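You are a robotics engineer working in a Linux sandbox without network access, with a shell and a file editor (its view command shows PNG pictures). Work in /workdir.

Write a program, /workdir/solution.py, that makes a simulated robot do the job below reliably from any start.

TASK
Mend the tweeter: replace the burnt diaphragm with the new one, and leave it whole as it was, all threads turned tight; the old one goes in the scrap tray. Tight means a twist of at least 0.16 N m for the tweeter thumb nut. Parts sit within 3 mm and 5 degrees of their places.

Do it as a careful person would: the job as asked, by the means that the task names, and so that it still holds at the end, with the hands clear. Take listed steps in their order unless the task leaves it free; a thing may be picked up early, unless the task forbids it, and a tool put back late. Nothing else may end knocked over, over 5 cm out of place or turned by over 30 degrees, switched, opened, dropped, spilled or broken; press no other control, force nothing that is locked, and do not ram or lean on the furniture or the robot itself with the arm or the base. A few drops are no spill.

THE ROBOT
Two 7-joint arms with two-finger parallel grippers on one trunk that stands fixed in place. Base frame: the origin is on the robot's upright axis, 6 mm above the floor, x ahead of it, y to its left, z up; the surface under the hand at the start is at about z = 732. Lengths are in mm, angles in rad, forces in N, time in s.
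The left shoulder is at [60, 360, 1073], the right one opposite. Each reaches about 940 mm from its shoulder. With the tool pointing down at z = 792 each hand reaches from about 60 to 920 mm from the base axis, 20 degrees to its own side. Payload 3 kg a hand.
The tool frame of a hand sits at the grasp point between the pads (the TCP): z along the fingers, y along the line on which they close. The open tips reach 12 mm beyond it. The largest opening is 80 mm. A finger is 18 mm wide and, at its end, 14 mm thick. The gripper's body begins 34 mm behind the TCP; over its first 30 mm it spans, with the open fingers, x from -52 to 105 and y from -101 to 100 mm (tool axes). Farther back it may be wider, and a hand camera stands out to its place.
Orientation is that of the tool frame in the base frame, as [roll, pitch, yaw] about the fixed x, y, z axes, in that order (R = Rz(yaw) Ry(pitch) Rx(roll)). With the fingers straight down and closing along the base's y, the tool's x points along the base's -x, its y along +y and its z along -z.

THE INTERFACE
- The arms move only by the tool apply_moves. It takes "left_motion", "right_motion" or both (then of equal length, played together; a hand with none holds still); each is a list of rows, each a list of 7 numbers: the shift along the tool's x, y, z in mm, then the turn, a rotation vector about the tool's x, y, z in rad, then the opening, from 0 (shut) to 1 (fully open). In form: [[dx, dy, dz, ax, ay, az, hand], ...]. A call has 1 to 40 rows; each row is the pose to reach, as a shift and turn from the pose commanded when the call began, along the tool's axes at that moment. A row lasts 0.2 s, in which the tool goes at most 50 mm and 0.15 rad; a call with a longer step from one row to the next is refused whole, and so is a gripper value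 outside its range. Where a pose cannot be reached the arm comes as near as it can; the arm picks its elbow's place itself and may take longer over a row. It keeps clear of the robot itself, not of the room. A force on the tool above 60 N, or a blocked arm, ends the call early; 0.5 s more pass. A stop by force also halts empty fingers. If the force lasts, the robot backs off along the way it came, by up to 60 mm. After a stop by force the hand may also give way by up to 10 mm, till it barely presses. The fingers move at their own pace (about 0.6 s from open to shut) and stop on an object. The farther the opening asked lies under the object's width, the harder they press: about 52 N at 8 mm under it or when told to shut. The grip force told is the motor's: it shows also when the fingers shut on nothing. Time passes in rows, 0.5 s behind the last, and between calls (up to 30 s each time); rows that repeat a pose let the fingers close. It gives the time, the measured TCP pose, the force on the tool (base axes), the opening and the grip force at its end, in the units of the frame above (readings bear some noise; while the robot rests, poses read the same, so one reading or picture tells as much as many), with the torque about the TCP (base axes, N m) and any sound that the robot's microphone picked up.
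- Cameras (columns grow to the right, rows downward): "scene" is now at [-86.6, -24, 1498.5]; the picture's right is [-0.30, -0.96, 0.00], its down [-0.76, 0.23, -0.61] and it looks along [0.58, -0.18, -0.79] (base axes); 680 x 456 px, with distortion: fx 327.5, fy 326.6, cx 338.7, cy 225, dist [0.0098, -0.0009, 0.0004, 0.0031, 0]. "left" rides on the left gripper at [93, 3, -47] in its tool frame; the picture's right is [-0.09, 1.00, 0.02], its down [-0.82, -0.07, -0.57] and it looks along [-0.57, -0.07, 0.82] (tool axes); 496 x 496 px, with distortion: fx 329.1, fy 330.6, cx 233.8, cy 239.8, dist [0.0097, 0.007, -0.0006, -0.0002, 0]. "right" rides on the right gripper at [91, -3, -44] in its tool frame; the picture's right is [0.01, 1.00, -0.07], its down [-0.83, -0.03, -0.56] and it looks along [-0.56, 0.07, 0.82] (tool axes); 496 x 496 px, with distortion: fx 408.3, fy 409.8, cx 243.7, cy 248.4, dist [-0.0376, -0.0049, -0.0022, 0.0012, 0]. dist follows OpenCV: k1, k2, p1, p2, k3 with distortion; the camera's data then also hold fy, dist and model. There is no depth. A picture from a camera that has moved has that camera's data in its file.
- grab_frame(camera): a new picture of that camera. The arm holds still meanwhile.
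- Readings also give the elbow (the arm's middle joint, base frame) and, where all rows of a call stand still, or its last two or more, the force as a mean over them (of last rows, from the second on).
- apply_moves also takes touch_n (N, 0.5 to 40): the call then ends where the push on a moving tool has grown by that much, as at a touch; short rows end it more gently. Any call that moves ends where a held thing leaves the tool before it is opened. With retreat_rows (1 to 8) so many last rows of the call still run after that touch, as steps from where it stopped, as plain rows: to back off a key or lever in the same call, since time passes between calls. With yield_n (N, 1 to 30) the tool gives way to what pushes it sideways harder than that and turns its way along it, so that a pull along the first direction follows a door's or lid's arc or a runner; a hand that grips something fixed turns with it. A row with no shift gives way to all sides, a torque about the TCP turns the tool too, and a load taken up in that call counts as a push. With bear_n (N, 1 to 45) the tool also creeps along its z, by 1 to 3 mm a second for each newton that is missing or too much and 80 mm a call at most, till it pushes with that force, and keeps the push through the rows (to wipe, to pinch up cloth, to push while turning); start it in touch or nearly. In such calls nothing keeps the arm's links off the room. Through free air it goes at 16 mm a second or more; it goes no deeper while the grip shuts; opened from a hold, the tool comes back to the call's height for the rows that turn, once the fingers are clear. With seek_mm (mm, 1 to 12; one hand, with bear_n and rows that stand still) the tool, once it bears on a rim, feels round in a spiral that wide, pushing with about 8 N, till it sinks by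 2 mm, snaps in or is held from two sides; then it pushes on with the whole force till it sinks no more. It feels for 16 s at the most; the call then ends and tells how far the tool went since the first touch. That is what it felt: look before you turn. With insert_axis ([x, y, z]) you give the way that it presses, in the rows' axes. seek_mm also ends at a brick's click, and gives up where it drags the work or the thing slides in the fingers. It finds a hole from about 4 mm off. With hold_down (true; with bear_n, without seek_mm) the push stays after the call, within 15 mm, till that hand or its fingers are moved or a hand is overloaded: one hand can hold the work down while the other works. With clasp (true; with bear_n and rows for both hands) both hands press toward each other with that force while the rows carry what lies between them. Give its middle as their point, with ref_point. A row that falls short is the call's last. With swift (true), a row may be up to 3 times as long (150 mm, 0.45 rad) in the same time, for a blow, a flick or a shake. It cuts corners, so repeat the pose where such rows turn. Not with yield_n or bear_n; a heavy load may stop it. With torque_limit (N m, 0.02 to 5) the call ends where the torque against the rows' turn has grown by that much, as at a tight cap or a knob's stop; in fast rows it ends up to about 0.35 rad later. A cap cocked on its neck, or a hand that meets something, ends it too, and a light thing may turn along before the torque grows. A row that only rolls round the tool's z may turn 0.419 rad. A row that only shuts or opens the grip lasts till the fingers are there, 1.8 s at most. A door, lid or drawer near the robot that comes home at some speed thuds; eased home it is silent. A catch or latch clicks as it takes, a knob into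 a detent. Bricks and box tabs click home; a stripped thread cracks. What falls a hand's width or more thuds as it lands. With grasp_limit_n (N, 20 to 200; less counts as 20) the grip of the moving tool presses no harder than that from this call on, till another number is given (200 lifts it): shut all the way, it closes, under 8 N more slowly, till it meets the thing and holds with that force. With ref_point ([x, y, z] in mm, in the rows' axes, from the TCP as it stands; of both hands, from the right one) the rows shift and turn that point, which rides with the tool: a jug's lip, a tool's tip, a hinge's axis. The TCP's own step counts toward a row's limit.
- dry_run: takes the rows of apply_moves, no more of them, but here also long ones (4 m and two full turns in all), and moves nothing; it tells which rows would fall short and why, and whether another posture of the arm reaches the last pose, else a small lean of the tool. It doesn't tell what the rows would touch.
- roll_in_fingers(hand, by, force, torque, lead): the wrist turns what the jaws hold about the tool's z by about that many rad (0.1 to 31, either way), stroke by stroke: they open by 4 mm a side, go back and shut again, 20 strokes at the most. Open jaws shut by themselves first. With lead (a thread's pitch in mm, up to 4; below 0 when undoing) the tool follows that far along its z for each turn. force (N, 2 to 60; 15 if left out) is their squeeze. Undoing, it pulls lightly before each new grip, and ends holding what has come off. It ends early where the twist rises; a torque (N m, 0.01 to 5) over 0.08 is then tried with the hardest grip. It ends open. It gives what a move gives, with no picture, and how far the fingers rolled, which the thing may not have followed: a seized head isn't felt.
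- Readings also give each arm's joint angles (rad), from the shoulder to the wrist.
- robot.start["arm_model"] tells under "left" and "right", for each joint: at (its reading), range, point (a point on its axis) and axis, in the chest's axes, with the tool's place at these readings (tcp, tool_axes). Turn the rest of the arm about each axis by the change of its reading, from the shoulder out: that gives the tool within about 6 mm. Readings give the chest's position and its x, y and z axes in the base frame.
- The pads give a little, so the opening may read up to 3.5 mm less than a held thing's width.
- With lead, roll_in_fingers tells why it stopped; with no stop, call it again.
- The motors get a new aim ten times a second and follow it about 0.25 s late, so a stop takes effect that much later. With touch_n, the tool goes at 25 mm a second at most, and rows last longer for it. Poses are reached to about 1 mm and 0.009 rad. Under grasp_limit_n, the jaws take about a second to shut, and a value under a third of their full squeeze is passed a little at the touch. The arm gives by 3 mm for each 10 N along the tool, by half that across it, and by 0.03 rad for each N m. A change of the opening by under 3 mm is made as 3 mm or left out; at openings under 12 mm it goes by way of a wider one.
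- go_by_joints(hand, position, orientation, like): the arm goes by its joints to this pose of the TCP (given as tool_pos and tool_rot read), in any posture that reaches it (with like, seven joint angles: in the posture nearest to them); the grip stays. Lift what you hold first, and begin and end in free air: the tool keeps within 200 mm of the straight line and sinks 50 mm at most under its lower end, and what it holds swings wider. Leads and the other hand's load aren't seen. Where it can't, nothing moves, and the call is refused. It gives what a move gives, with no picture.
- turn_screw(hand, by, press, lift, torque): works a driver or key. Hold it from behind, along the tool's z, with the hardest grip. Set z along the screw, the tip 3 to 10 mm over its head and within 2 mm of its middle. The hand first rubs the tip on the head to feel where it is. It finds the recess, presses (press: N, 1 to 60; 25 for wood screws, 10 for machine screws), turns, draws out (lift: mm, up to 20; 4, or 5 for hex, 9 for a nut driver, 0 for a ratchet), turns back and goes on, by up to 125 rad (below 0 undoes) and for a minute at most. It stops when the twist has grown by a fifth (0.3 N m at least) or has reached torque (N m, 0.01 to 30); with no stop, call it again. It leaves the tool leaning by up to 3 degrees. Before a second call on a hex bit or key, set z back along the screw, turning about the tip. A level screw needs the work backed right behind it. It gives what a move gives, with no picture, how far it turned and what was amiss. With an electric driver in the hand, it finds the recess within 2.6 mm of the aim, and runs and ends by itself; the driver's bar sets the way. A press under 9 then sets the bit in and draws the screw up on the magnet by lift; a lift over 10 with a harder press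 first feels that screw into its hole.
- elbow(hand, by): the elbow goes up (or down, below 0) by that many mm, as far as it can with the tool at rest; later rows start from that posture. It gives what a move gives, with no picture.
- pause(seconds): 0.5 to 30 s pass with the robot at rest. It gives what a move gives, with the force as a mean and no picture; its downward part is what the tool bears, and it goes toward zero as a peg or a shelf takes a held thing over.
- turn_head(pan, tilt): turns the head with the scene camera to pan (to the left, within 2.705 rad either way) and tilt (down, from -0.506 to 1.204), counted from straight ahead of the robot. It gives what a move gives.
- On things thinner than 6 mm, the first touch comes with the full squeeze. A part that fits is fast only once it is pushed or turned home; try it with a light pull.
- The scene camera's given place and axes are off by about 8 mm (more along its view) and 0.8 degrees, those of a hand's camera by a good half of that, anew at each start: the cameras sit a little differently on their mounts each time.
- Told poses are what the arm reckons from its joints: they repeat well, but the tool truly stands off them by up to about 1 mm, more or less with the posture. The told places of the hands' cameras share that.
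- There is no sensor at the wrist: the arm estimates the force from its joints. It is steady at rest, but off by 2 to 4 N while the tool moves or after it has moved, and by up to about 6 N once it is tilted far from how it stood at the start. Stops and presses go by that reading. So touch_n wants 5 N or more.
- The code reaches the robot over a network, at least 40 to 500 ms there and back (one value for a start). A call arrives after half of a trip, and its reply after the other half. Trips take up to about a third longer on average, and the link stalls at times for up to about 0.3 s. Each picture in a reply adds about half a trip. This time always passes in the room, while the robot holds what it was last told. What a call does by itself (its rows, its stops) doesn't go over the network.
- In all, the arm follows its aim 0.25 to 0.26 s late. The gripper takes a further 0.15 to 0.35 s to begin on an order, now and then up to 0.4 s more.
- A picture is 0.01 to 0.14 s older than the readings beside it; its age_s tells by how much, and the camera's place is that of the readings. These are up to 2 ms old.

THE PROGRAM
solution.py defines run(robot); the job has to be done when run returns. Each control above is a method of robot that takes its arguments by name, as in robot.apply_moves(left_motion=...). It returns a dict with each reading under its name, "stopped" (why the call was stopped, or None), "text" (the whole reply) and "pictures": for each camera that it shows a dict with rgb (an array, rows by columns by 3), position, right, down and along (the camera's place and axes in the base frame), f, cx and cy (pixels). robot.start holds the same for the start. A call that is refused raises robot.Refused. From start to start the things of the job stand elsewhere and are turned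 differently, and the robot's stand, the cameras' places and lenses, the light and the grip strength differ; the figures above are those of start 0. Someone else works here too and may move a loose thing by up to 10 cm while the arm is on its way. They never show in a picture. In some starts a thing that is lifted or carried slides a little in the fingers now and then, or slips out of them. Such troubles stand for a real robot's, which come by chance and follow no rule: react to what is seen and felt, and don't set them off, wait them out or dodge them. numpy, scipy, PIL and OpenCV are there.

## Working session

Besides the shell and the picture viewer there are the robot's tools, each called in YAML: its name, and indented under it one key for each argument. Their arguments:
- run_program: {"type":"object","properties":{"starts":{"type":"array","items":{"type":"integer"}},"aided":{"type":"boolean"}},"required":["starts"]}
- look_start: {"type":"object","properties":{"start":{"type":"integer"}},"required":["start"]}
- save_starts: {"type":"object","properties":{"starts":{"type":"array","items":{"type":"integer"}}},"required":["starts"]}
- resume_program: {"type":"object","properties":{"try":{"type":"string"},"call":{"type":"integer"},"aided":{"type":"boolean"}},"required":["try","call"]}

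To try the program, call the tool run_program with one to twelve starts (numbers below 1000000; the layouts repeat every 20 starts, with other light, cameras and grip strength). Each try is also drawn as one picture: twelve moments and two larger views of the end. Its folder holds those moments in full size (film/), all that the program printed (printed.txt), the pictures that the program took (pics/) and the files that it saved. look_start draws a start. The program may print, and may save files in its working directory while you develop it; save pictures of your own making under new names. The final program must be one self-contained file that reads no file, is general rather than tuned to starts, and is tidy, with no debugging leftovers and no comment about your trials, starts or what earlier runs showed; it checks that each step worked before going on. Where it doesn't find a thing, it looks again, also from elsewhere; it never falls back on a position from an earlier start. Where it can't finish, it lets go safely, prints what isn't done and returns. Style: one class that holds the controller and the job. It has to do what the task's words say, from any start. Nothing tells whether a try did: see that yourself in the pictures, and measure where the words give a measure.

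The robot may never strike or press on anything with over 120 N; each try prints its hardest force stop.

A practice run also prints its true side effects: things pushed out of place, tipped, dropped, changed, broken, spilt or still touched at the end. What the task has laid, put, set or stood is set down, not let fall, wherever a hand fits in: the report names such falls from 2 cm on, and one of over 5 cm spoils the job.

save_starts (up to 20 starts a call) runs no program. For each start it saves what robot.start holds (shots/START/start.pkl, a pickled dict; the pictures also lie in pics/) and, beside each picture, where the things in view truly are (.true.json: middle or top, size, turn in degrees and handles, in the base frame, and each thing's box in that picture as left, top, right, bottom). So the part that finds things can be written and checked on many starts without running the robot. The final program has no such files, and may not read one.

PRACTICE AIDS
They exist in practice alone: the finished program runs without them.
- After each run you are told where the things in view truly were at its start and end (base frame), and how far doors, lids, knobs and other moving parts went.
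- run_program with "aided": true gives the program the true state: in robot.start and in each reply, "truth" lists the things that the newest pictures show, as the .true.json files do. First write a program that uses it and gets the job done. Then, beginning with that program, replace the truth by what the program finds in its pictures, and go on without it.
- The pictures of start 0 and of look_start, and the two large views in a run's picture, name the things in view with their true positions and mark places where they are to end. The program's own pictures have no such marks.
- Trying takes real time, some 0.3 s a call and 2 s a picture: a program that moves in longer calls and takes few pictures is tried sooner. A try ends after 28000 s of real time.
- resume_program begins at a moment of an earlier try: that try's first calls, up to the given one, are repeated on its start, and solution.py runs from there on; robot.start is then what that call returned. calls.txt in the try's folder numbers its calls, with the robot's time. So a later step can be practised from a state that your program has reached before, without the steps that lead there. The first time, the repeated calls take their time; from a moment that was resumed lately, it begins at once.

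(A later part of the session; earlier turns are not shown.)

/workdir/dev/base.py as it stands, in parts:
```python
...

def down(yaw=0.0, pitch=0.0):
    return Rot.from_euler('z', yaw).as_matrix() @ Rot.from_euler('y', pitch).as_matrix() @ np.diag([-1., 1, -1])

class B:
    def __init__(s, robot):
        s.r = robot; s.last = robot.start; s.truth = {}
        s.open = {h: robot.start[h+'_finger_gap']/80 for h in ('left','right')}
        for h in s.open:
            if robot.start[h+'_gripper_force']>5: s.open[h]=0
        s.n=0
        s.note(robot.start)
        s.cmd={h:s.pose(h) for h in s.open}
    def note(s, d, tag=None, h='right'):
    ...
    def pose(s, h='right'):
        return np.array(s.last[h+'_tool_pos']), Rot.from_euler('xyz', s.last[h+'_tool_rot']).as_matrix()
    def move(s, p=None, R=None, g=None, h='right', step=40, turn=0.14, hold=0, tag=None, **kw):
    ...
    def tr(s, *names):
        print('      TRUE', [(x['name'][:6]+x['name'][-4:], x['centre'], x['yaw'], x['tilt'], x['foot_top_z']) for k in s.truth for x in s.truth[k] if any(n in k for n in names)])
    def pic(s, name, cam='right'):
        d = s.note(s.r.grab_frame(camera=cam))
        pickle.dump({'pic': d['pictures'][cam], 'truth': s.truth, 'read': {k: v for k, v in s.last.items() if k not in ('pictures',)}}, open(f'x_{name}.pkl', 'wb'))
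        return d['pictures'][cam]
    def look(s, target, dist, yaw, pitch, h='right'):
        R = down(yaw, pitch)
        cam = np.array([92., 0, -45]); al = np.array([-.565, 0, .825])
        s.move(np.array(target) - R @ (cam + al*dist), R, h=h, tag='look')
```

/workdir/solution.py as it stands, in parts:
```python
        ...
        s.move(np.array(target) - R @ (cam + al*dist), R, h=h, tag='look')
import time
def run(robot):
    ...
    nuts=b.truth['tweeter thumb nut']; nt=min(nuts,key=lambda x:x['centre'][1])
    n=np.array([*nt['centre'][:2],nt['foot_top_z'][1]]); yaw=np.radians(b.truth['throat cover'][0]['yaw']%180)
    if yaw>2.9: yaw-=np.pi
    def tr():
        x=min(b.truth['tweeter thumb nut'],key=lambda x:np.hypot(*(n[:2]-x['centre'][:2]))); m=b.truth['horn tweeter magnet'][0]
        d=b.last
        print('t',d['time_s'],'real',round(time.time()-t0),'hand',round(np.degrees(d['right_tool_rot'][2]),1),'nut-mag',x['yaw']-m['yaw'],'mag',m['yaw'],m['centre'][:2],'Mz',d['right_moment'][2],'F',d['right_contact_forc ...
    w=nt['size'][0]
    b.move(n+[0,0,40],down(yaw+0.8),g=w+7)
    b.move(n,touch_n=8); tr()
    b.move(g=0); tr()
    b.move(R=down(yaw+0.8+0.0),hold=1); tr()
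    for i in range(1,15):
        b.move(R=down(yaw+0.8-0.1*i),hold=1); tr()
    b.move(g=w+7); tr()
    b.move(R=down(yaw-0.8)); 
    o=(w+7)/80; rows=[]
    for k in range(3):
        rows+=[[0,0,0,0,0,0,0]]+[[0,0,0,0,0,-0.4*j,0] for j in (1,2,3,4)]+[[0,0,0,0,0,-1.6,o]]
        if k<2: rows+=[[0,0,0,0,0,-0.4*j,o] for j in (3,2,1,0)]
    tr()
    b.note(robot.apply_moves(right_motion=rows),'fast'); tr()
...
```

```bash
cd /workdir; for r in $(ls -d runs/* | tail -3); do echo $r; cat $r/printed.txt | grep -v "^roll\|^fast" | sed "s/\.0,/,/g; s/\.0\]/]/g;s/None//" | cut -c1-200; done
```

```text
runs/006_start0
t 8.3 real 4 hand -86.2 nut-mag -17.0 mag -132.0 [576, -28] Mz 0.06 F [-1.4, 0.2, -0.6] 30.4 0.1  
t 9.8 real 7 hand -86.2 nut-mag -17.0 mag -132.0 [576, -28] Mz 0.04 F [-0.8, 0.2, -0.3] 21.8 51.7  
t 11.1 real 10 hand -86.2 nut-mag -17.0 mag -132.0 [576, -28] Mz 0.05 F [-0.5, 0.3, -0.1] 21.8 52.0  
t 12.4 real 13 hand -92.1 nut-mag -23.0 mag -132.0 [576, -28] Mz 0.13 F [-0.4, -0.8, -0.6] 21.8 51.7  
t 13.8 real 16 hand -97.6 nut-mag -28.0 mag -132.0 [576, -28] Mz 0.1 F [-1.4, 0.2, -0.2] 21.8 51.7  
t 15.1 real 20 hand -103.5 nut-mag -34.0 mag -132.0 [576, -28] Mz 0.1 F [-2.1, 1.4, 0.5] 21.8 52.1  
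t 16.4 real 23 hand -109.0 nut-mag -40.0 mag -132.0 [576, -28] Mz 0.12 F [-1, -1, 0.2] 21.8 51.9  
t 17.7 real 26 hand -114.9 nut-mag -46.0 mag -132.0 [576, -28] Mz 0.15 F [-1.7, -0.4, -0.2] 21.8 52.0  
t 19.0 real 30 hand -120.5 nut-mag 309.0 mag -132.0 [576, -28] Mz 0.08 F [-4, 0.2, 0.4] 21.8 52.2  
t 20.3 real 33 hand -126.1 nut-mag 303.0 mag -132.0 [576, -28] Mz 0.09 F [-4.4, -0.1, 0.5] 21.8 52.3  
t 21.6 real 36 hand -132.1 nut-mag 297.0 mag -132.0 [576, -28] Mz -0.01 F [-3.8, -0.1, 1] 21.8 52.0  
t 23.0 real 39 hand -137.5 nut-mag 292.0 mag -132.0 [576, -28] Mz -0.02 F [-3.5, -0.4, 1.6] 21.8 51.7  
t 24.3 real 43 hand -143.6 nut-mag 285.0 mag -132.0 [576, -28] Mz -0.08 F [-4.3, -0.1, 0.5] 21.8 51.7  
t 25.6 real 46 hand -149.3 nut-mag 280.0 mag -132.0 [576, -28] Mz 0.03 F [-2.7, 0.2, 0.5] 21.8 52.1  
t 26.9 real 50 hand -154.7 nut-mag 274.0 mag -132.0 [576, -28] Mz 0.03 F [-3.1, 0.8, 0] 21.8 51.9  
t 28.2 real 53 hand -160.8 nut-mag 268.0 mag -132.0 [576, -28] Mz 0.05 F [-3.3, 0.7, 0] 21.8 52.2  
t 29.5 real 56 hand -166.3 nut-mag 263.0 mag -132.0 [576, -28] Mz 0.03 F [-6.2, 1.1, 0.4] 21.8 52.1  
t 31.8 real 60 hand -166.4 nut-mag 263.0 mag -132.0 [576, -28] Mz 0.02 F [-0.6, 0.4, -0.7] 29.6 0.0  
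t 33.1 real 61 hand -178.0 nut-mag 263.0 mag -132.0 [576, -28] Mz 0.02 F [-1.3, -0.4, 0.7] 29.6 0.0  
t 42.2 real 77 hand -86.4 nut-mag 180.0 mag -131.0 [576, -29] Mz 0.18 F [-1.3, -1.5, -0.5] 30.0 0.1  
     ['fingers rolled: 1.501', 'strokes: 2']
t 50.0 real 94 hand -172.1 nut-mag 94.0 mag -131.0 [576, -29] Mz 0.03 F [-0.1, -0.2, 0.3] 34.7 0.1  
     ['fingers rolled: 1.501', 'strokes: 2']
t 60.9 real 113 hand -172.0 nut-mag 8.0 mag -131.0 [576, -29] Mz 0.03 F [-0.1, 0.1, -0.8] 34.7 0.1  
     ['fingers rolled: 1.501', 'strokes: 2']
t 71.9 real 131 hand -172.4 nut-mag 281.0 mag -131.0 [576, -29] Mz -0.08 F [0.1, 0.2, -0.6] 35.1 0.0  
     ['fingers rolled: 1.501', 'strokes: 2']
t 83.0 real 150 hand -171.8 nut-mag 195.0 mag -131.0 [576, -29] Mz 0.11 F [-1.1, -0.7, 0.1] 35.1 0.0  
runs/006_start2
t 10.1 real 5 hand 38.9 nut-mag 0.0 mag -41.0 [421, -80] Mz 0.05 F [0.9, -1.7, 1.4] 31.1 0.0  
t 11.6 real 6 hand 38.9 nut-mag 0.0 mag -41.0 [421, -80] Mz 0.06 F [1.3, -1.6, 1.6] 0.0 37.2  
t 12.8 real 7 hand 38.9 nut-mag 0.0 mag -41.0 [421, -80] Mz 0.06 F [1.1, -1.7, 1.3] 0.0 36.7  
t 13.9 real 7 hand 38.4 nut-mag 0.0 mag -41.0 [421, -80] Mz -0.01 F [0.3, -0.8, 0] 0.0 36.8  
t 15.0 real 8 hand 38.4 nut-mag 0.0 mag -41.0 [421, -80] Mz -0.03 F [0.1, -0.9, 0.4] 0.0 36.7  
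t 16.0 real 9 hand 38.4 nut-mag 0.0 mag -41.0 [421, -80] Mz -0.06 F [-0.2, -0.9, 0.3] 0.0 37.1  
t 17.1 real 9 hand 38.4 nut-mag 0.0 mag -41.0 [421, -80] Mz -0.06 F [-0.2, -0.7, 0.5] 0.0 37.4  
t 18.2 real 10 hand 38.4 nut-mag 0.0 mag -41.0 [421, -80] Mz 0.01 F [0, -0.6, 1] 0.0 36.9  
t 19.2 real 10 hand 38.4 nut-mag 0.0 mag -41.0 [421, -80] Mz -0.15 F [1, -1.9, 2.1] 0.0 37.8  
t 20.3 real 11 hand 38.8 nut-mag 0.0 mag -41.0 [421, -80] Mz -0.2 F [-0.1, -2, 0.9] 0.0 36.9  
t 21.4 real 11 hand 38.8 nut-mag 0.0 mag -41.0 [421, -80] Mz -0.19 F [-0.3, -2.4, 0.6] 0.0 37.0  
t 22.5 real 12 hand 38.8 nut-mag 0.0 mag -41.0 [421, -80] Mz -0.12 F [-0.2, -2.9, 1.1] 0.0 36.7  
t 23.5 real 12 hand 38.8 nut-mag 0.0 mag -41.0 [421, -80] Mz -0.12 F [0.1, -3, 0.9] 0.0 36.9  
t 24.6 real 13 hand 38.8 nut-mag 0.0 mag -41.0 [421, -80] Mz -0.03 F [-0.2, -2.2, 1.2] 0.0 37.1  
t 25.7 real 14 hand 39.3 nut-mag 0.0 mag -41.0 [421, -80] Mz -0.07 F [0.7, -2.2, 1.2] 0.0 36.9  
t 26.7 real 14 hand 39.3 nut-mag 0.0 mag -41.0 [421, -80] Mz -0.08 F [0.9, -2.3, 1.1] 0.0 37.2  
t 27.8 real 15 hand 39.2 nut-mag 0.0 mag -41.0 [421, -80] Mz -0.04 F [1.2, -1.2, 1.9] 0.0 37.0  
t 29.3 real 16 hand 39.3 nut-mag 0.0 mag -41.0 [421, -80] Mz -0.09 F [0, -0.3, 1.2] 31.0 0.1  
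t 30.4 real 16 hand 39.3 nut-mag 0.0 mag -41.0 [421, -80] Mz -0.06 F [0.5, 0, 1.3] 31.0 0.1  
t 40.2 real 21 hand 130.8 nut-mag 0.0 mag -41.0 [421, -80] Mz 0.03 F [-0.1, -0.4, 1.5] 31.0 0.0  
     ['fingers rolled: 0.0', 'strokes: 0', 'stopped: the jaws are shut, and hold nothing']
t 43.8 real 23 hand 130.8 nut-mag 0.0 mag -41.0 [421, -80] Mz -0.06 F [1.3, -1.3, 1.7] 0.0 4.8 the jaws are shut, and hold nothing 
     ['fingers rolled: 0.0', 'strokes: 0', 'stopped: the jaws are shut, and hold nothing']
t 50.9 real 27 hand 41.8 nut-mag 0.0 mag -41.0 [421, -80] Mz 0.14 F [0.1, -1.2, 0] 0.0 0.2 the jaws are shut, and hold nothing 
     ['fingers rolled: 0.0', 'strokes: 0', 'stopped: the jaws are shut, and hold nothing']
t 56.4 real 29 hand 41.8 nut-mag 0.0 mag -41.0 [421, -80] Mz 0.12 F [0.1, -1.1, 0.2] 0.0 9.7 the jaws are shut, and hold nothing 
     ['fingers rolled: 0.0', 'strokes: 0', 'stopped: the jaws are shut, and hold nothing']
t 61.5 real 32 hand 41.8 nut-mag 0.0 mag -41.0 [421, -80] Mz 0.12 F [-0.1, -1.1, 0.3] 0.0 4.2 the jaws are shut, and hold nothing 
runs/006_start5
Traceback (most recent call last):
  File "solution.py", line 58, in run
    b.move([400,300,1078],h='left')
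    ~~~~~~^^^^^^^^^^^^^^^^^^^^^^^^^
  File "solution.py", line 41, in move
    d = s.note(s.r.apply_moves(**{h+'_motion': [[float(v) for v in r] for r in rows]}, **kw), tag, h)
               ~~~~~~~~~~~~~~~^^^^^^^^^^^^^^^^^^^^^^^^^^^^^^^^^^^^^^^^^^^^^^^^^^^^^^^^^^^^^^
Refused: 1.00125 is not a number from 0 to 1
```

```bash
cd /workdir; python3 - <<'EOF'
s=open('dev/base.py').read()
s=s.replace("robot.start[h+'_finger_gap']/80","min(1,robot.start[h+'_finger_gap']/80)")
s=s.replace("def down(","""import builtins
_log=open('log.txt','w')
def print(*a): builtins.print(*a,file=_log,flush=True)
def down(""")
open('dev/base.py','w').write(s)
t=open('solution.py').read(); t=t[t.index('import time'):]
t=t.replace("    b.move(n+[0,0,40]","    b.move(n+[0,0,140],down(1.5))\n    b.move(n+[0,0,40]")
t=t.replace("    for i in range(1,15):\n        b.move(R=down(yaw+0.8-0.1*i),hold=1); tr()","    for a in [.1,.2,.3,.4,.5,.4,.3,.2,.1,0,-.1,-.2,-.3,-.4,-.5,-.6,-.8,-1]:\n        b.move(R=down(yaw+0.3+a),hold=1); tr()")
t=t.replace("[0,0,40],down(yaw+0.8)","[0,0,40],down(yaw+0.3)").replace("yaw+0.8+0.0","yaw+0.3")
open('solution.py','w').write(s+t)
EOF
```

```text
(no output)
```

run_program:
  starts: [5,2]
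  aided: true

```text
start 5: the program ran to its end; ended at 100 s after 35 calls; force stops 0; side effects: hd cover is still touched; picture: runs/007_start5/film.png
truly, at the start (base frame, mm): horn tweeter magnet middle [566.0, -134.0, 771.0], turned -122.0 degrees; throat cover middle [566.0, -134.0, 800.0], turned -122.0 degrees; new diaphragm middle [405.0, -353.0, 752.0], turned 105.0 degrees; tweeter thumb nut middle [589.0, -97.0, 798.0], turned -122.0 degrees; tweeter thumb nut middle [544.0, -170.0, 798.0], turned -122.0 degrees; burnt diaphragm middle [566.0, -134.0, 786.0], turned -122.0 degrees; scrap top [581.0, -300.0, 748.0], turned -82.0 degrees; scrap tray middle [581.0, -300.0, 756.0], turned -82.0 degrees; yellow plug middle [488.0, 143.0, 751.0], turned -80.0 degrees; level meter middle [670.0, 210.0, 772.0], turned -79.0 degrees; leaflet middle [850.0, -90.0, 877.0], turned -79.0 degrees; yellow patch lead middle [388.0, 168.0, 747.0]; yellow plug middle [462.0, 251.0, 751.0], turned -56.0 degrees
truly, at the end (base frame, mm): horn tweeter magnet middle [574.0, -140.0, 771.0], turned -137.0 degrees; throat cover middle [574.0, -140.0, 800.0], turned -137.0 degrees; new diaphragm middle [405.0, -353.0, 752.0], turned 105.0 degrees; tweeter thumb nut middle [605.0, -111.0, 798.0], turned -137.0 degrees; tweeter thumb nut middle [543.0, -170.0, 798.0], turned -156.0 degrees; burnt diaphragm middle [574.0, -140.0, 786.0], turned -137.0 degrees; scrap top [581.0, -300.0, 748.0], turned -82.0 degrees; scrap tray middle [581.0, -300.0, 756.0], turned -82.0 degrees; leaflet middle [850.0, -90.0, 877.0], turned -79.0 degrees; yellow plug middle [488.0, 143.0, 751.0], turned -80.0 degrees; green patch lead middle [398.0, 346.0, 748.0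]; green plug middle [473.0, 308.0, 751.0], turned -88.0 degrees; yellow plug middle [462.0, 251.0, 751.0], turned -56.0 degrees; green plug middle [488.0, 331.0, 751.0], turned -114.0 degrees; orange plug middle [471.0, 408.0, 752.0], turned -79.0 degrees; yellow patch lead middle [388.0, 168.0, 747.0]

start 2: the program ran to its end; ended at 102 s after 35 calls; force stops 0; side effects: none; picture: runs/007_start2/film.png
truly, at the start (base frame, mm): horn tweeter magnet middle [421.0, -80.0, 770.0], turned -41.0 degrees; throat cover middle [421.0, -80.0, 803.0], turned -41.0 degrees; new diaphragm middle [420.0, -264.0, 748.0], turned 72.0 degrees; tweeter thumb nut middle [384.0, -49.0, 801.0], turned -41.0 degrees; tweeter thumb nut middle [457.0, -112.0, 801.0], turned -41.0 degrees; scrap top [557.0, -255.0, 743.0], turned -130.0 degrees; level meter middle [613.0, 261.0, 766.0], turned -77.0 degrees; leaflet middle [774.0, -47.0, 867.0], turned -79.0 degrees; yellow plug middle [457.0, 272.0, 746.0], turned -156.0 degrees; yellow plug middle [497.0, 318.0, 747.0], turned -140.0 degrees; green patch lead middle [425.0, 343.0, 743.0]; yellow patch lead middle [413.0, 359.0, 746.0]; green plug middle [503.0, 399.0, 746.0], turned -46.0 degrees; green plug middle [488.0, 404.0, 746.0], turned -47.0 degrees; scrap tray middle [557.0, -255.0, 750.0], turned -130.0 degrees; dummy load middle [592.0, 461.0, 766.0], turned -86.0 degrees
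truly, at the end (base frame, mm): horn tweeter magnet middle [421.0, -81.0, 770.0], turned -41.0 degrees; throat cover middle [421.0, -81.0, 803.0], turned -41.0 degrees; new diaphragm middle [420.0, -264.0, 748.0], turned 72.0 degrees; tweeter thumb nut middle [384.0, -49.0, 801.0], turned -41.0 degrees; tweeter thumb nut middle [457.0, -112.0, 801.0], turned -49.0 degrees; scrap tray middle [557.0, -255.0, 750.0], turned -130.0 degrees; leaflet middle [774.0, -47.0, 867.0], turned -79.0 degrees; yellow plug middle [457.0, 272.0, 746.0], turned -156.0 degrees; yellow patch lead middle [413.0, 359.0, 746.0]; green patch lead middle [425.0, 343.0, 743.0]; yellow plug middle [497.0, 318.0, 747.0], turned -140.0 degrees; green plug middle [488.0, 404.0, 746.0], turned -47.0 degrees; green plug middle [503.0, 399.0, 746.0], turned -46.0 degrees; orange plug middle [432.0, 463.0, 747.0], turned -67.0 degrees; level meter middle [613.0, 261.0, 766.0], turned -77.0 degrees; dummy load middle [592.0, 461.0, 766.0], turned -86.0 degrees
```

```bash
cd /workdir; for r in $(ls -d runs/* | tail -2); do echo $r; cat $r/log.txt | grep -v "^roll\|^fast" | sed "s/\.0,/,/g; s/\.0\]/]/g;s/None//" | cut -c1-200; done
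```

```text
runs/007_start2
t 11.1 real 6 hand -23.8 nut-mag 0.0 mag -41.0 [421, -80] Mz 0.06 F [0, -1.3, 1.2] 31.1 0.1  
t 12.6 real 8 hand -23.9 nut-mag 0.0 mag -41.0 [421, -80] Mz 0.06 F [1.7, -0.4, 1.6] 22.2 49.2  
t 13.8 real 12 hand -23.9 nut-mag 0.0 mag -41.0 [421, -80] Mz 0.12 F [1.5, -0.5, 2.3] 22.2 48.9  
t 15.1 real 15 hand -18.0 nut-mag 6.0 mag -41.0 [421, -81] Mz 0.03 F [0, -0.6, 1.2] 22.2 49.3  
t 16.4 real 19 hand -12.3 nut-mag 12.0 mag -41.0 [421, -80] Mz -0.05 F [-0.1, -2.6, 0.6] 22.2 49.2  
t 17.6 real 23 hand -6.5 nut-mag 18.0 mag -41.0 [421, -80] Mz 0.03 F [0.4, -1.1, 1.1] 22.2 48.9  
t 18.9 real 26 hand -0.9 nut-mag 23.0 mag -41.0 [421, -80] Mz 0.07 F [-0.4, -0.9, 1.2] 22.2 48.8  
t 20.2 real 30 hand 5.0 nut-mag 29.0 mag -41.0 [421, -80] Mz 0.06 F [0.2, 0.1, 2] 22.2 48.5  
t 21.4 real 34 hand -0.9 nut-mag 24.0 mag -41.0 [421, -80] Mz -0.06 F [0.1, 0, 0] 22.2 48.3  
t 22.7 real 37 hand -6.6 nut-mag 18.0 mag -41.0 [421, -80] Mz -0.01 F [-0.6, -0.8, 1.2] 22.2 48.9  
t 24.0 real 41 hand -12.4 nut-mag 12.0 mag -41.0 [421, -81] Mz -0.03 F [1.3, 0.3, 1.3] 22.2 49.3  
t 25.3 real 45 hand -17.9 nut-mag 7.0 mag -41.0 [421, -81] Mz -0.07 F [2, -1.8, 2.1] 22.2 48.5  
t 26.5 real 48 hand -23.5 nut-mag 1.0 mag -41.0 [421, -81] Mz 0.02 F [1.3, -0.5, 1.6] 22.2 49.1  
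t 27.8 real 52 hand -29.2 nut-mag -4.0 mag -41.0 [421, -81] Mz 0.22 F [1.8, 0.5, 2.6] 22.2 49.0  
t 29.1 real 55 hand -34.9 nut-mag -9.0 mag -41.0 [421, -81] Mz 0.2 F [-1.2, 0.9, 1.2] 22.2 48.6  
t 30.3 real 58 hand -40.4 nut-mag -13.0 mag -41.0 [421, -81] Mz 0.22 F [-1, -0.6, 0.4] 22.2 49.2  
t 31.6 real 61 hand -46.0 nut-mag -17.0 mag -41.0 [421, -81] Mz 0.49 F [-0.4, -0.6, 2] 22.2 48.8  
t 32.9 real 64 hand -51.5 nut-mag -21.0 mag -41.0 [421, -80] Mz 0.39 F [0.9, -0.2, 3.4] 22.3 49.1  
t 34.2 real 67 hand -57.6 nut-mag -21.0 mag -41.0 [421, -81] Mz 0.25 F [1.5, 1, 1.4] 22.6 48.7  
t 35.6 real 69 hand -69.4 nut-mag -21.0 mag -41.0 [421, -81] Mz 0.01 F [-0.4, -0.1, 3.5] 22.6 49.7  
t 37.1 real 73 hand -80.6 nut-mag -21.0 mag -41.0 [421, -81] Mz 0.42 F [0.8, -2.2, 0.4] 22.2 48.9  
t 38.6 real 76 hand -81.1 nut-mag -21.0 mag -41.0 [421, -81] Mz -0.05 F [0.6, -1.7, 0.2] 31.2 0.0  
t 39.6 real 76 hand -87.0 nut-mag -21.0 mag -41.0 [421, -81] Mz 0.02 F [0.4, -0.5, 2] 31.2 0.1  
t 49.2 real 92 hand 4.7 nut-mag -117.0 mag -41.0 [421, -81] Mz -0.03 F [1, -0.3, 1.4] 31.4 0.0  
     ['fingers rolled: 1.501', 'strokes: 2']
t 57.0 real 109 hand -81.1 nut-mag 156.0 mag -41.0 [421, -81] Mz -0.02 F [0, -0.8, 0.5] 35.6 0.1  
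     ['fingers rolled: 1.501', 'strokes: 2']
t 67.8 real 128 hand -81.2 nut-mag 67.0 mag -41.0 [421, -81] Mz -0.03 F [0.2, -1.1, 1.4] 35.8 0.1  
     ['fingers rolled: 1.501', 'strokes: 2']
t 78.7 real 145 hand -81.1 nut-mag -2.0 mag -41.0 [421, -81] Mz -0.06 F [0, -1.5, 1.1] 36.0 0.1  
     ['fingers rolled: 1.501', 'strokes: 3']
t 98.4 real 175 hand -79.8 nut-mag -8.0 mag -41.0 [421, -81] Mz -0.21 F [1.5, -0.3, 1.4] 36.1 0.0  
runs/007_start5
t 9.9 real 5 hand -104.8 nut-mag 0.0 mag -122.0 [566, -134] Mz 0.1 F [-0.9, 1.2, 2.2] 28.1 0.1  
t 11.3 real 7 hand -104.8 nut-mag 0.0 mag -121.0 [566, -134] Mz 0.16 F [-2.3, 1, 2.6] 19.5 40.8  
t 12.5 real 10 hand -104.8 nut-mag 0.0 mag -121.0 [566, -134] Mz 0.19 F [-0.8, 1.7, 1.8] 19.5 40.5  
t 14.4 real 14 hand -99.2 nut-mag 5.0 mag -121.0 [566, -134] Mz 0.05 F [0.1, 2.3, 0.9] 19.5 41.3  
t 16.4 real 18 hand -93.3 nut-mag 11.0 mag -121.0 [566, -134] Mz 0.16 F [0.1, 2.7, 0.4] 19.5 41.0  
t 17.6 real 20 hand -87.6 nut-mag 17.0 mag -121.0 [566, -134] Mz 0.07 F [-0.2, 1.8, 1.2] 19.5 41.4  
t 18.8 real 23 hand -81.6 nut-mag 24.0 mag -122.0 [566, -134] Mz 0.2 F [-0.7, 1.7, -0.4] 19.5 41.2  
t 20.0 real 25 hand -76.2 nut-mag 29.0 mag -122.0 [566, -134] Mz 0.2 F [0, 1.7, -1.9] 19.5 41.8  
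t 21.2 real 27 hand -81.9 nut-mag 23.0 mag -122.0 [566, -134] Mz 0.16 F [-0.4, 0.5, -0.1] 19.5 40.7  
t 22.4 real 30 hand -87.5 nut-mag 18.0 mag -122.0 [566, -134] Mz 0.22 F [-0.4, -0.2, 0.6] 19.5 40.6  
t 23.6 real 32 hand -93.3 nut-mag 12.0 mag -122.0 [566, -134] Mz 0.07 F [0, 0.9, -1.9] 19.5 40.8  
t 24.8 real 35 hand -99.2 nut-mag 5.0 mag -121.0 [566, -134] Mz 0.27 F [0, 0.5, -0.8] 19.5 40.9  
t 26.1 real 37 hand -104.5 nut-mag 1.0 mag -122.0 [566, -134] Mz 0.09 F [0.1, 2.2, -1.9] 19.5 40.6  
t 27.3 real 40 hand -110.2 nut-mag -5.0 mag -122.0 [566, -134] Mz 0.31 F [-0.8, 1.2, -0.8] 19.5 40.8  
t 28.5 real 43 hand -116.0 nut-mag -11.0 mag -122.0 [566, -134] Mz 0.34 F [-2.4, 1.7, -0.9] 19.5 40.6  
t 29.8 real 46 hand -121.7 nut-mag -16.0 mag -122.0 [566, -133] Mz 0.3 F [-2.6, 2.5, 0.6] 19.5 41.6  
t 30.9 real 49 hand -127.1 nut-mag -19.0 mag -124.0 [567, -133] Mz 0.54 F [-3, 3.5, -0.7] 19.5 41.5  
t 32.1 real 52 hand -132.9 nut-mag -22.0 mag -126.0 [569, -135] Mz 0.43 F [-3.4, 3, -0.6] 19.5 41.2  
t 33.3 real 55 hand -138.6 nut-mag -23.0 mag -130.0 [571, -136] Mz 0.34 F [-3.9, 5.1, -1.1] 19.5 41.3  
t 34.7 real 58 hand -150.5 nut-mag -24.0 mag -141.0 [577, -143] Mz 0.18 F [-0.8, 3.8, -1.7] 19.5 41.0  
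t 36.0 real 61 hand -161.6 nut-mag -24.0 mag -152.0 [582, -149] Mz 0.3 F [-1.7, 5.6, -0.7] 19.5 41.4  
t 38.5 real 64 hand -162.2 nut-mag -24.0 mag -152.0 [582, -149] Mz 0.28 F [-0.2, 1.4, 0.5] 27.6 0.1  
t 39.4 real 64 hand -167.6 nut-mag -24.0 mag -152.0 [582, -149] Mz 0.04 F [0, 1.4, 1.3] 27.6 0.0  
t 48.0 real 82 hand -76.3 nut-mag 233.0 mag -134.0 [575, -139] Mz -0.02 F [-1, -1.7, 2.4] 27.8 0.0  
     ['fingers rolled: 1.501', 'strokes: 2']
t 55.7 real 100 hand -162.1 nut-mag 148.0 mag -135.0 [575, -140] Mz 0.1 F [-0.8, 1.5, 0] 32.2 0.0  
     ['fingers rolled: 1.501', 'strokes: 2']
t 66.5 real 121 hand -162.0 nut-mag 62.0 mag -136.0 [575, -140] Mz 0.27 F [1.1, 1.6, 0.4] 32.2 0.1  
     ['fingers rolled: 1.501', 'strokes: 2']
t 77.2 real 141 hand -162.2 nut-mag -14.0 mag -136.0 [575, -140] Mz 0.15 F [0.4, 0.2, -1.6] 32.8 0.0  
     ['fingers rolled: 0.017', 'strokes: 2', 'stopped: the twist at the wrist rose to the torque asked for']
t 97.9 real 181 hand -80.0 nut-mag -18.0 mag -137.0 [574, -140] Mz 0.2 F [-0.2, 1.6, -1.2] 51.7 0.1 the twist at the wrist rose to the torque asked for 
```

```bash
cd /workdir; cat dev/base.py - > solution.py <<'EOF'
import time
def run(robot):
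    t0=time.time()
    b = B(robot)
    b.move([400,300,1078],h='left')
    T=lambda n:b.truth[n][0]
    mag=T('horn tweeter magnet'); k=mag['size'][0]/100; c=np.array(mag['centre'][:2]); table=mag['centre'][2]-25.4*k; plate=table+32.4*k
    yaw=np.radians(mag['yaw']%180)
    nuts=[np.array([*x['centre'][:2],x['foot_top_z'][1]]) for x in b.truth['tweeter thumb nut']]
    c=(c+nuts[0][:2]+nuts[1][:2])/3
    u=np.array([np.cos(yaw),np.sin(yaw)])
    for n in nuts: n[:2]=(n[:2]+c+41*k*u*np.sign((n[:2]-c)@u))/2
    w=20*k; o=(w+7)/80
    def views(name,P,ys=((0,0),(0,0.5))):
        for i,(y,p) in enumerate(ys):
            b.look(P,200,y,p); b.pic(f'{name}{i}')
    def strokes(sg,n,first,dz):
        rows=[]
        for i in range(n):
            z=dz*i
            if not(first and i==0): rows+=[[0,0,z-dz*(i>0),0,0,0,o]]+[[0,0,z-dz*(i>0),0,0,-sg*.4*j,o] for j in (1,2,3,4)]+[[0,0,z,0,0,-sg*1.6,o]]
            rows+=[[0,0,z,0,0,-sg*1.6,0]]+[[0,0,z,0,0,-sg*.4*j,0] for j in (3,2,1,0)]
        b.note(robot.apply_moves(right_motion=rows)); p,R=b.cmd['right']; b.cmd['right']=(p-[0,0,z],R); b.open['right']=0
    views('tw',[*c,plate+20],((0,0),(0,0.5),(1.4,0)))
    parks=[np.array([440,c[1]+40]),np.array([440,c[1]-30])]; cpark=np.array([440,c[1]-130])
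    safe=plate+90*k; held=[]
    for i,n in enumerate(nuts):
        b.move([*n[:2],safe],down(yaw+0.8),g=w+7)
        b.move(n+[0,0,2],touch_n=8,tag='at nut'); b.pic(f'atnut{i}')
        for j in range(11):
            strokes(-1,3,False,-0.25)
            p=b.cmd['right'][0]+[0,0,0.25]
            if j<4: b.move(p); continue
            d=b.move(p+[0,0,3],hold=1,tag=f'pull{j}')
            if d['right_tool_pos'][2]>p[2]+2 and d['right_contact_force'][2]>-4: break
            b.move(p)
        b.tr('nut')
        x=min(b.truth['tweeter thumb nut'],key=lambda x:np.hypot(*(n[:2]-x['centre'][:2]))); L=b.pose()[0][2]-x['foot_top_z'][0]
        b.move(p+[0,0,16],touch_n=8); b.move([*n[:2],safe]); b.pic(f'nuthand{i}')
        b.move([*parks[i],safe],down(0)); b.move([*parks[i],table+L+6]); b.pic(f'nuthandb{i}')
        b.move([*parks[i],table+L-2],step=1,touch_n=8,tag='set'); held.append(b.pose()[0][2]-table)
        b.move([*parks[i],b.pose()[0][2]],tag='relax')
        b.move(g=w+12); b.move([*parks[i],table+70]); b.pic(f'nutpark{i}'); b.tr('nut','magnet')
        b.move([*parks[i],safe])
    print('REAL',time.time()-t0)
    views('cov',[*c,plate+20],((yaw-np.pi/2,0),(0,0.5)))
    Rc=down(yaw-np.pi/2); zc=plate+42*k-7
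    b.move([*c,safe],Rc,g=33*k+14); b.move([*c,zc],touch_n=8,tag='at cover'); b.move(g=0,tag='grip'); b.pic('covgrip')
    b.move([*c,zc+25],step=2,touch_n=25,tag='lift'); b.tr('cover','magnet','burnt'); b.move([*c,zc+45],hold=2,tag='lift'); b.pic('covhand')
    b.move([*cpark,zc+45]); b.move([*cpark,zc-32.4*k+6]); b.move([*cpark,zc-32.4*k-6],step=1,touch_n=6,tag='set'); b.move(tag='zero');b.move(b.cmd['right'][0]+[0,0,5],tag='up5'); b.move(b.cmd['right'][0]-[0,0,4],tag='down4')
    b.move(g=33*k+14); b.move([*cpark,safe],tag='clear'); b.cmd['right']=b.pose(); b.pic('covpark'); b.tr('cover')
    views('old',[*c,plate+10],((yaw-np.pi/2,0),(0,0.5),(yaw,0)))
    Rd=down(yaw); zd=plate+4*k+12
    b.move([*c,zd+40],Rd,g=49*k+12); b.move([*c,zd],touch_n=8,tag='at old'); b.move(g=0,grasp_limit_n=25,tag='grip'); b.pic('oldgrip')
    b.move([*c,zd+4],step=1,tag='lift');b.move([*c,zd+12],step=2,touch_n=25,tag='lift'); b.tr('magnet','burnt'); b.move([*c,safe],tag='lift'); b.pic('oldhand')
    tray=np.array(T('scrap')['top'])
    b.move([*tray[:2],safe+30],down(0)); b.pic('tray'); b.move(tray+[0,0,zd-plate+6]); b.move(tray+[0,0,zd-plate-2],step=1,touch_n=8,tag='set'); b.move(g=49*k+10); b.move([*tray[:2],safe]); b.pic('tray2'); b.tr('burnt','tray')
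    views('seat',[*c,plate],((yaw-np.pi/2,-0.3),(0,0.5),(yaw,0)))
    nd=np.array(T('new diaphragm')['centre'][:2])
    b.move([*nd,safe],down(0),g=49*k+16); b.pic('new'); nd=np.array(T('new diaphragm')['centre'][:2]); b.move([*nd,table+45]); b.pic('newb'); b.move([*nd,table+zd-plate],touch_n=8,tag='at new'); b.move(g=0,tag='grip'); b.move([*nd,safe]); b.pic('newhand')
    b.move([*c,safe],Rd); b.move([*c,zd+10]); b.pic('newover'); b.tr('new','magnet')
    c2=c+np.array(T('horn tweeter magnet')['centre'][:2])-T('new diaphragm')['centre'][:2]
    b.move([*c2,zd+8]); b.move([*c2,zd-3],step=1,touch_n=8,tag='set'); b.tr('new','magnet'); b.move(g=49*k+12); b.move([*c,safe]); b.tr('new','magnet')
    views('in',[*c,plate+10],((yaw,0),(yaw-np.pi/2,0)))
    b.move([*cpark,safe],Rc,g=33*k+14,grasp_limit_n=200); b.move([*cpark,zc-32.4*k],touch_n=8,tag='at cover'); b.move(g=0,tag='grip'); b.move([*cpark,zc+45]); b.move([*c,zc+45]); b.move([*c,zc+25]); b.pic('covover'); b.tr('cover','magnet')
    d=b.move([*c,zc-3],step=1,touch_n=8,tag='set'); b.tr('cover','magnet')
    if b.pose()[0][2]>zc+3: b.move(hold=2,bear_n=12,seek_mm=4,tag='seek'); b.tr('cover','magnet')
    b.move(g=33*k+14); b.move([*c,safe]); b.cmd['right']=b.pose(); b.tr('cover','magnet')
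    print('REAL',time.time()-t0)
    for i,n in enumerate(nuts[:1]):
        b.move([*parks[i],safe],down(0),g=w+14); b.move([*parks[i],table+50]); b.move([*parks[i],table+held[i]],touch_n=8); b.move(g=0,tag='grip'); b.move([*parks[i],safe])
        b.move([*n[:2],safe],down(yaw-0.8)); top=plate+18.5*k+held[i]
        b.move([*n[:2],top+4],tag='over'); b.pic(f'nutover{i}'); b.tr('nut','magnet')
        b.move([*n[:2],top-12],step=1,touch_n=6,tag='set'); b.tr('nut')
        if b.pose()[0][2]>top-4: b.move(hold=2,bear_n=8,seek_mm=3,tag='seek'); b.tr('nut')
        b.move(g=w+7,tag='open'); b.tr('nut'); b.cmd['right']=b.pose(); b.move([*n[:2],top-8*k],down(yaw-0.8),grasp_limit_n=20)
        for j in range(6):
            strokes(1,3,False,0.25); b.move(b.cmd['right'][0]-[0,0,.25],tag=f'on{j}'); b.tr('nut')
        for j in range(12):
            p=b.cmd['right'][0]
            b.move(g=w+7,tag='  open'); 
            b.move([*n[:2],max(p[2]-.25,plate+32.8*k+2)]); b.move(R=down(yaw+0.8),turn=0.14); b.move(g=0)
            d=b.move(R=down(yaw-0.8),torque_limit=0.15,tag=f'slow{j}'); b.tr('nut','magnet')
    b.move(g=w+7); b.move([*n[:2],safe])
    print('REAL',time.time()-t0)
EOF
```

```text
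(no output)
```

run_program:
  starts: [0,5]
  aided: true

```text
start 0: the program ran to its end; ended at 645 s after 247 calls; force stops 0; side effects: none; picture: runs/008_start0/film.png
truly, at the start (base frame, mm): horn tweeter magnet middle [576.0, -28.0, 760.0], turned -132.0 degrees; throat cover middle [576.0, -28.0, 792.0], turned -132.0 degrees; new diaphragm middle [364.0, -278.0, 740.0], turned 142.0 degrees; tweeter thumb nut middle [607.0, 6.0, 791.0], turned -151.0 degrees; tweeter thumb nut middle [546.0, -63.0, 791.0], turned -149.0 degrees; burnt diaphragm middle [576.0, -28.0, 777.0], turned -132.0 degrees; scrap top [510.0, -276.0, 736.0], turned 33.0 degrees; scrap tray middle [510.0, -276.0, 743.0], turned 33.0 degrees; yellow plug middle [471.0, 194.0, 738.0], turned -94.0 degrees; level meter middle [633.0, 237.0, 759.0], turned -100.0 degrees; yellow plug middle [511.0, 294.0, 738.0], turned -98.0 degrees; yellow patch lead middle [402.0, 262.0, 735.0]; green plug middle [443.0, 342.0, 738.0], turned -112.0 degrees; green plug middle [478.0, 391.0, 738.0], turned -105.0 degrees; leaflet middle [795.0, -40.0, 856.0], turned -91.0 degrees; dummy load middle [619.0, 424.0, 759.0], turned -89.0 degrees
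truly, at the end (base frame, mm): horn tweeter magnet middle [576.0, -29.0, 760.0], turned -132.0 degrees; throat cover middle [576.0, -28.0, 792.0], turned -132.0 degrees; new diaphragm middle [576.0, -28.0, 777.0], turned -170.0 degrees; tweeter thumb nut middle [607.0, 5.0, 790.0], turned 126.0 degrees; tweeter thumb nut middle [439.0, -59.0, 747.0], turned -98.0 degrees; burnt diaphragm middle [509.0, -277.0, 744.0], turned -180.0 degrees; scrap top [510.0, -276.0, 736.0], turned 33.0 degrees; leaflet middle [795.0, -40.0, 856.0], turned -91.0 degrees; level meter middle [633.0, 237.0, 759.0], turned -100.0 degrees; yellow plug middle [471.0, 194.0, 738.0], turned -94.0 degrees; scrap tray middle [510.0, -276.0, 743.0], turned 33.0 degrees; yellow plug middle [511.0, 294.0, 738.0], turned -98.0 degrees; green plug middle [443.0, 342.0, 738.0], turned -112.0 degrees; yellow patch lead middle [402.0, 262.0, 735.0]; green patch lead middle [373.0, 398.0, 735.0]; green plug middle [478.0, 391.0, 738.0], turned -105.0 degrees

start 5: the program ran to its end; ended at 611 s after 250 calls; force stops 0; side effects: none; picture: runs/008_start5/film.png
truly, at the start (base frame, mm): horn tweeter magnet middle [566.0, -134.0, 771.0], turned -122.0 degrees; throat cover middle [566.0, -134.0, 800.0], turned -122.0 degrees; new diaphragm middle [405.0, -353.0, 752.0], turned 105.0 degrees; tweeter thumb nut middle [589.0, -97.0, 798.0], turned -122.0 degrees; tweeter thumb nut middle [544.0, -170.0, 798.0], turned -122.0 degrees; burnt diaphragm middle [566.0, -134.0, 786.0], turned -122.0 degrees; scrap top [581.0, -300.0, 748.0], turned -82.0 degrees; scrap tray middle [581.0, -300.0, 756.0], turned -82.0 degrees; yellow plug middle [488.0, 143.0, 751.0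], turned -80.0 degrees; level meter middle [670.0, 210.0, 772.0], turned -79.0 degrees; leaflet middle [850.0, -90.0, 877.0], turned -79.0 degrees; yellow patch lead middle [388.0, 168.0, 747.0]; yellow plug middle [462.0, 251.0, 751.0], turned -56.0 degrees
truly, at the end (base frame, mm): horn tweeter magnet middle [566.0, -132.0, 771.0], turned -123.0 degrees; throat cover middle [566.0, -132.0, 800.0], turned -122.0 degrees; new diaphragm middle [566.0, -132.0, 786.0], turned 162.0 degrees; tweeter thumb nut middle [589.0, -97.0, 799.0], turned -177.0 degrees; tweeter thumb nut middle [440.0, -164.0, 758.0], turned 19.0 degrees; burnt diaphragm middle [581.0, -301.0, 756.0], turned -179.0 degrees; scrap top [581.0, -300.0, 748.0], turned -82.0 degrees; scrap tray middle [581.0, -300.0, 756.0], turned -82.0 degrees; leaflet middle [850.0, -90.0, 877.0], turned -79.0 degrees; yellow plug middle [488.0, 143.0, 751.0], turned -80.0 degrees; green patch lead middle [398.0, 346.0, 748.0]; level meter middle [670.0, 210.0, 772.0], turned -79.0 degrees; green plug middle [473.0, 308.0, 751.0], turned -88.0 degrees; yellow plug middle [462.0, 251.0, 751.0], turned -56.0 degrees; green plug middle [488.0, 331.0, 751.0], turned -114.0 degrees; orange plug middle [471.0, 408.0, 752.0], turned -79.0 degrees
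```

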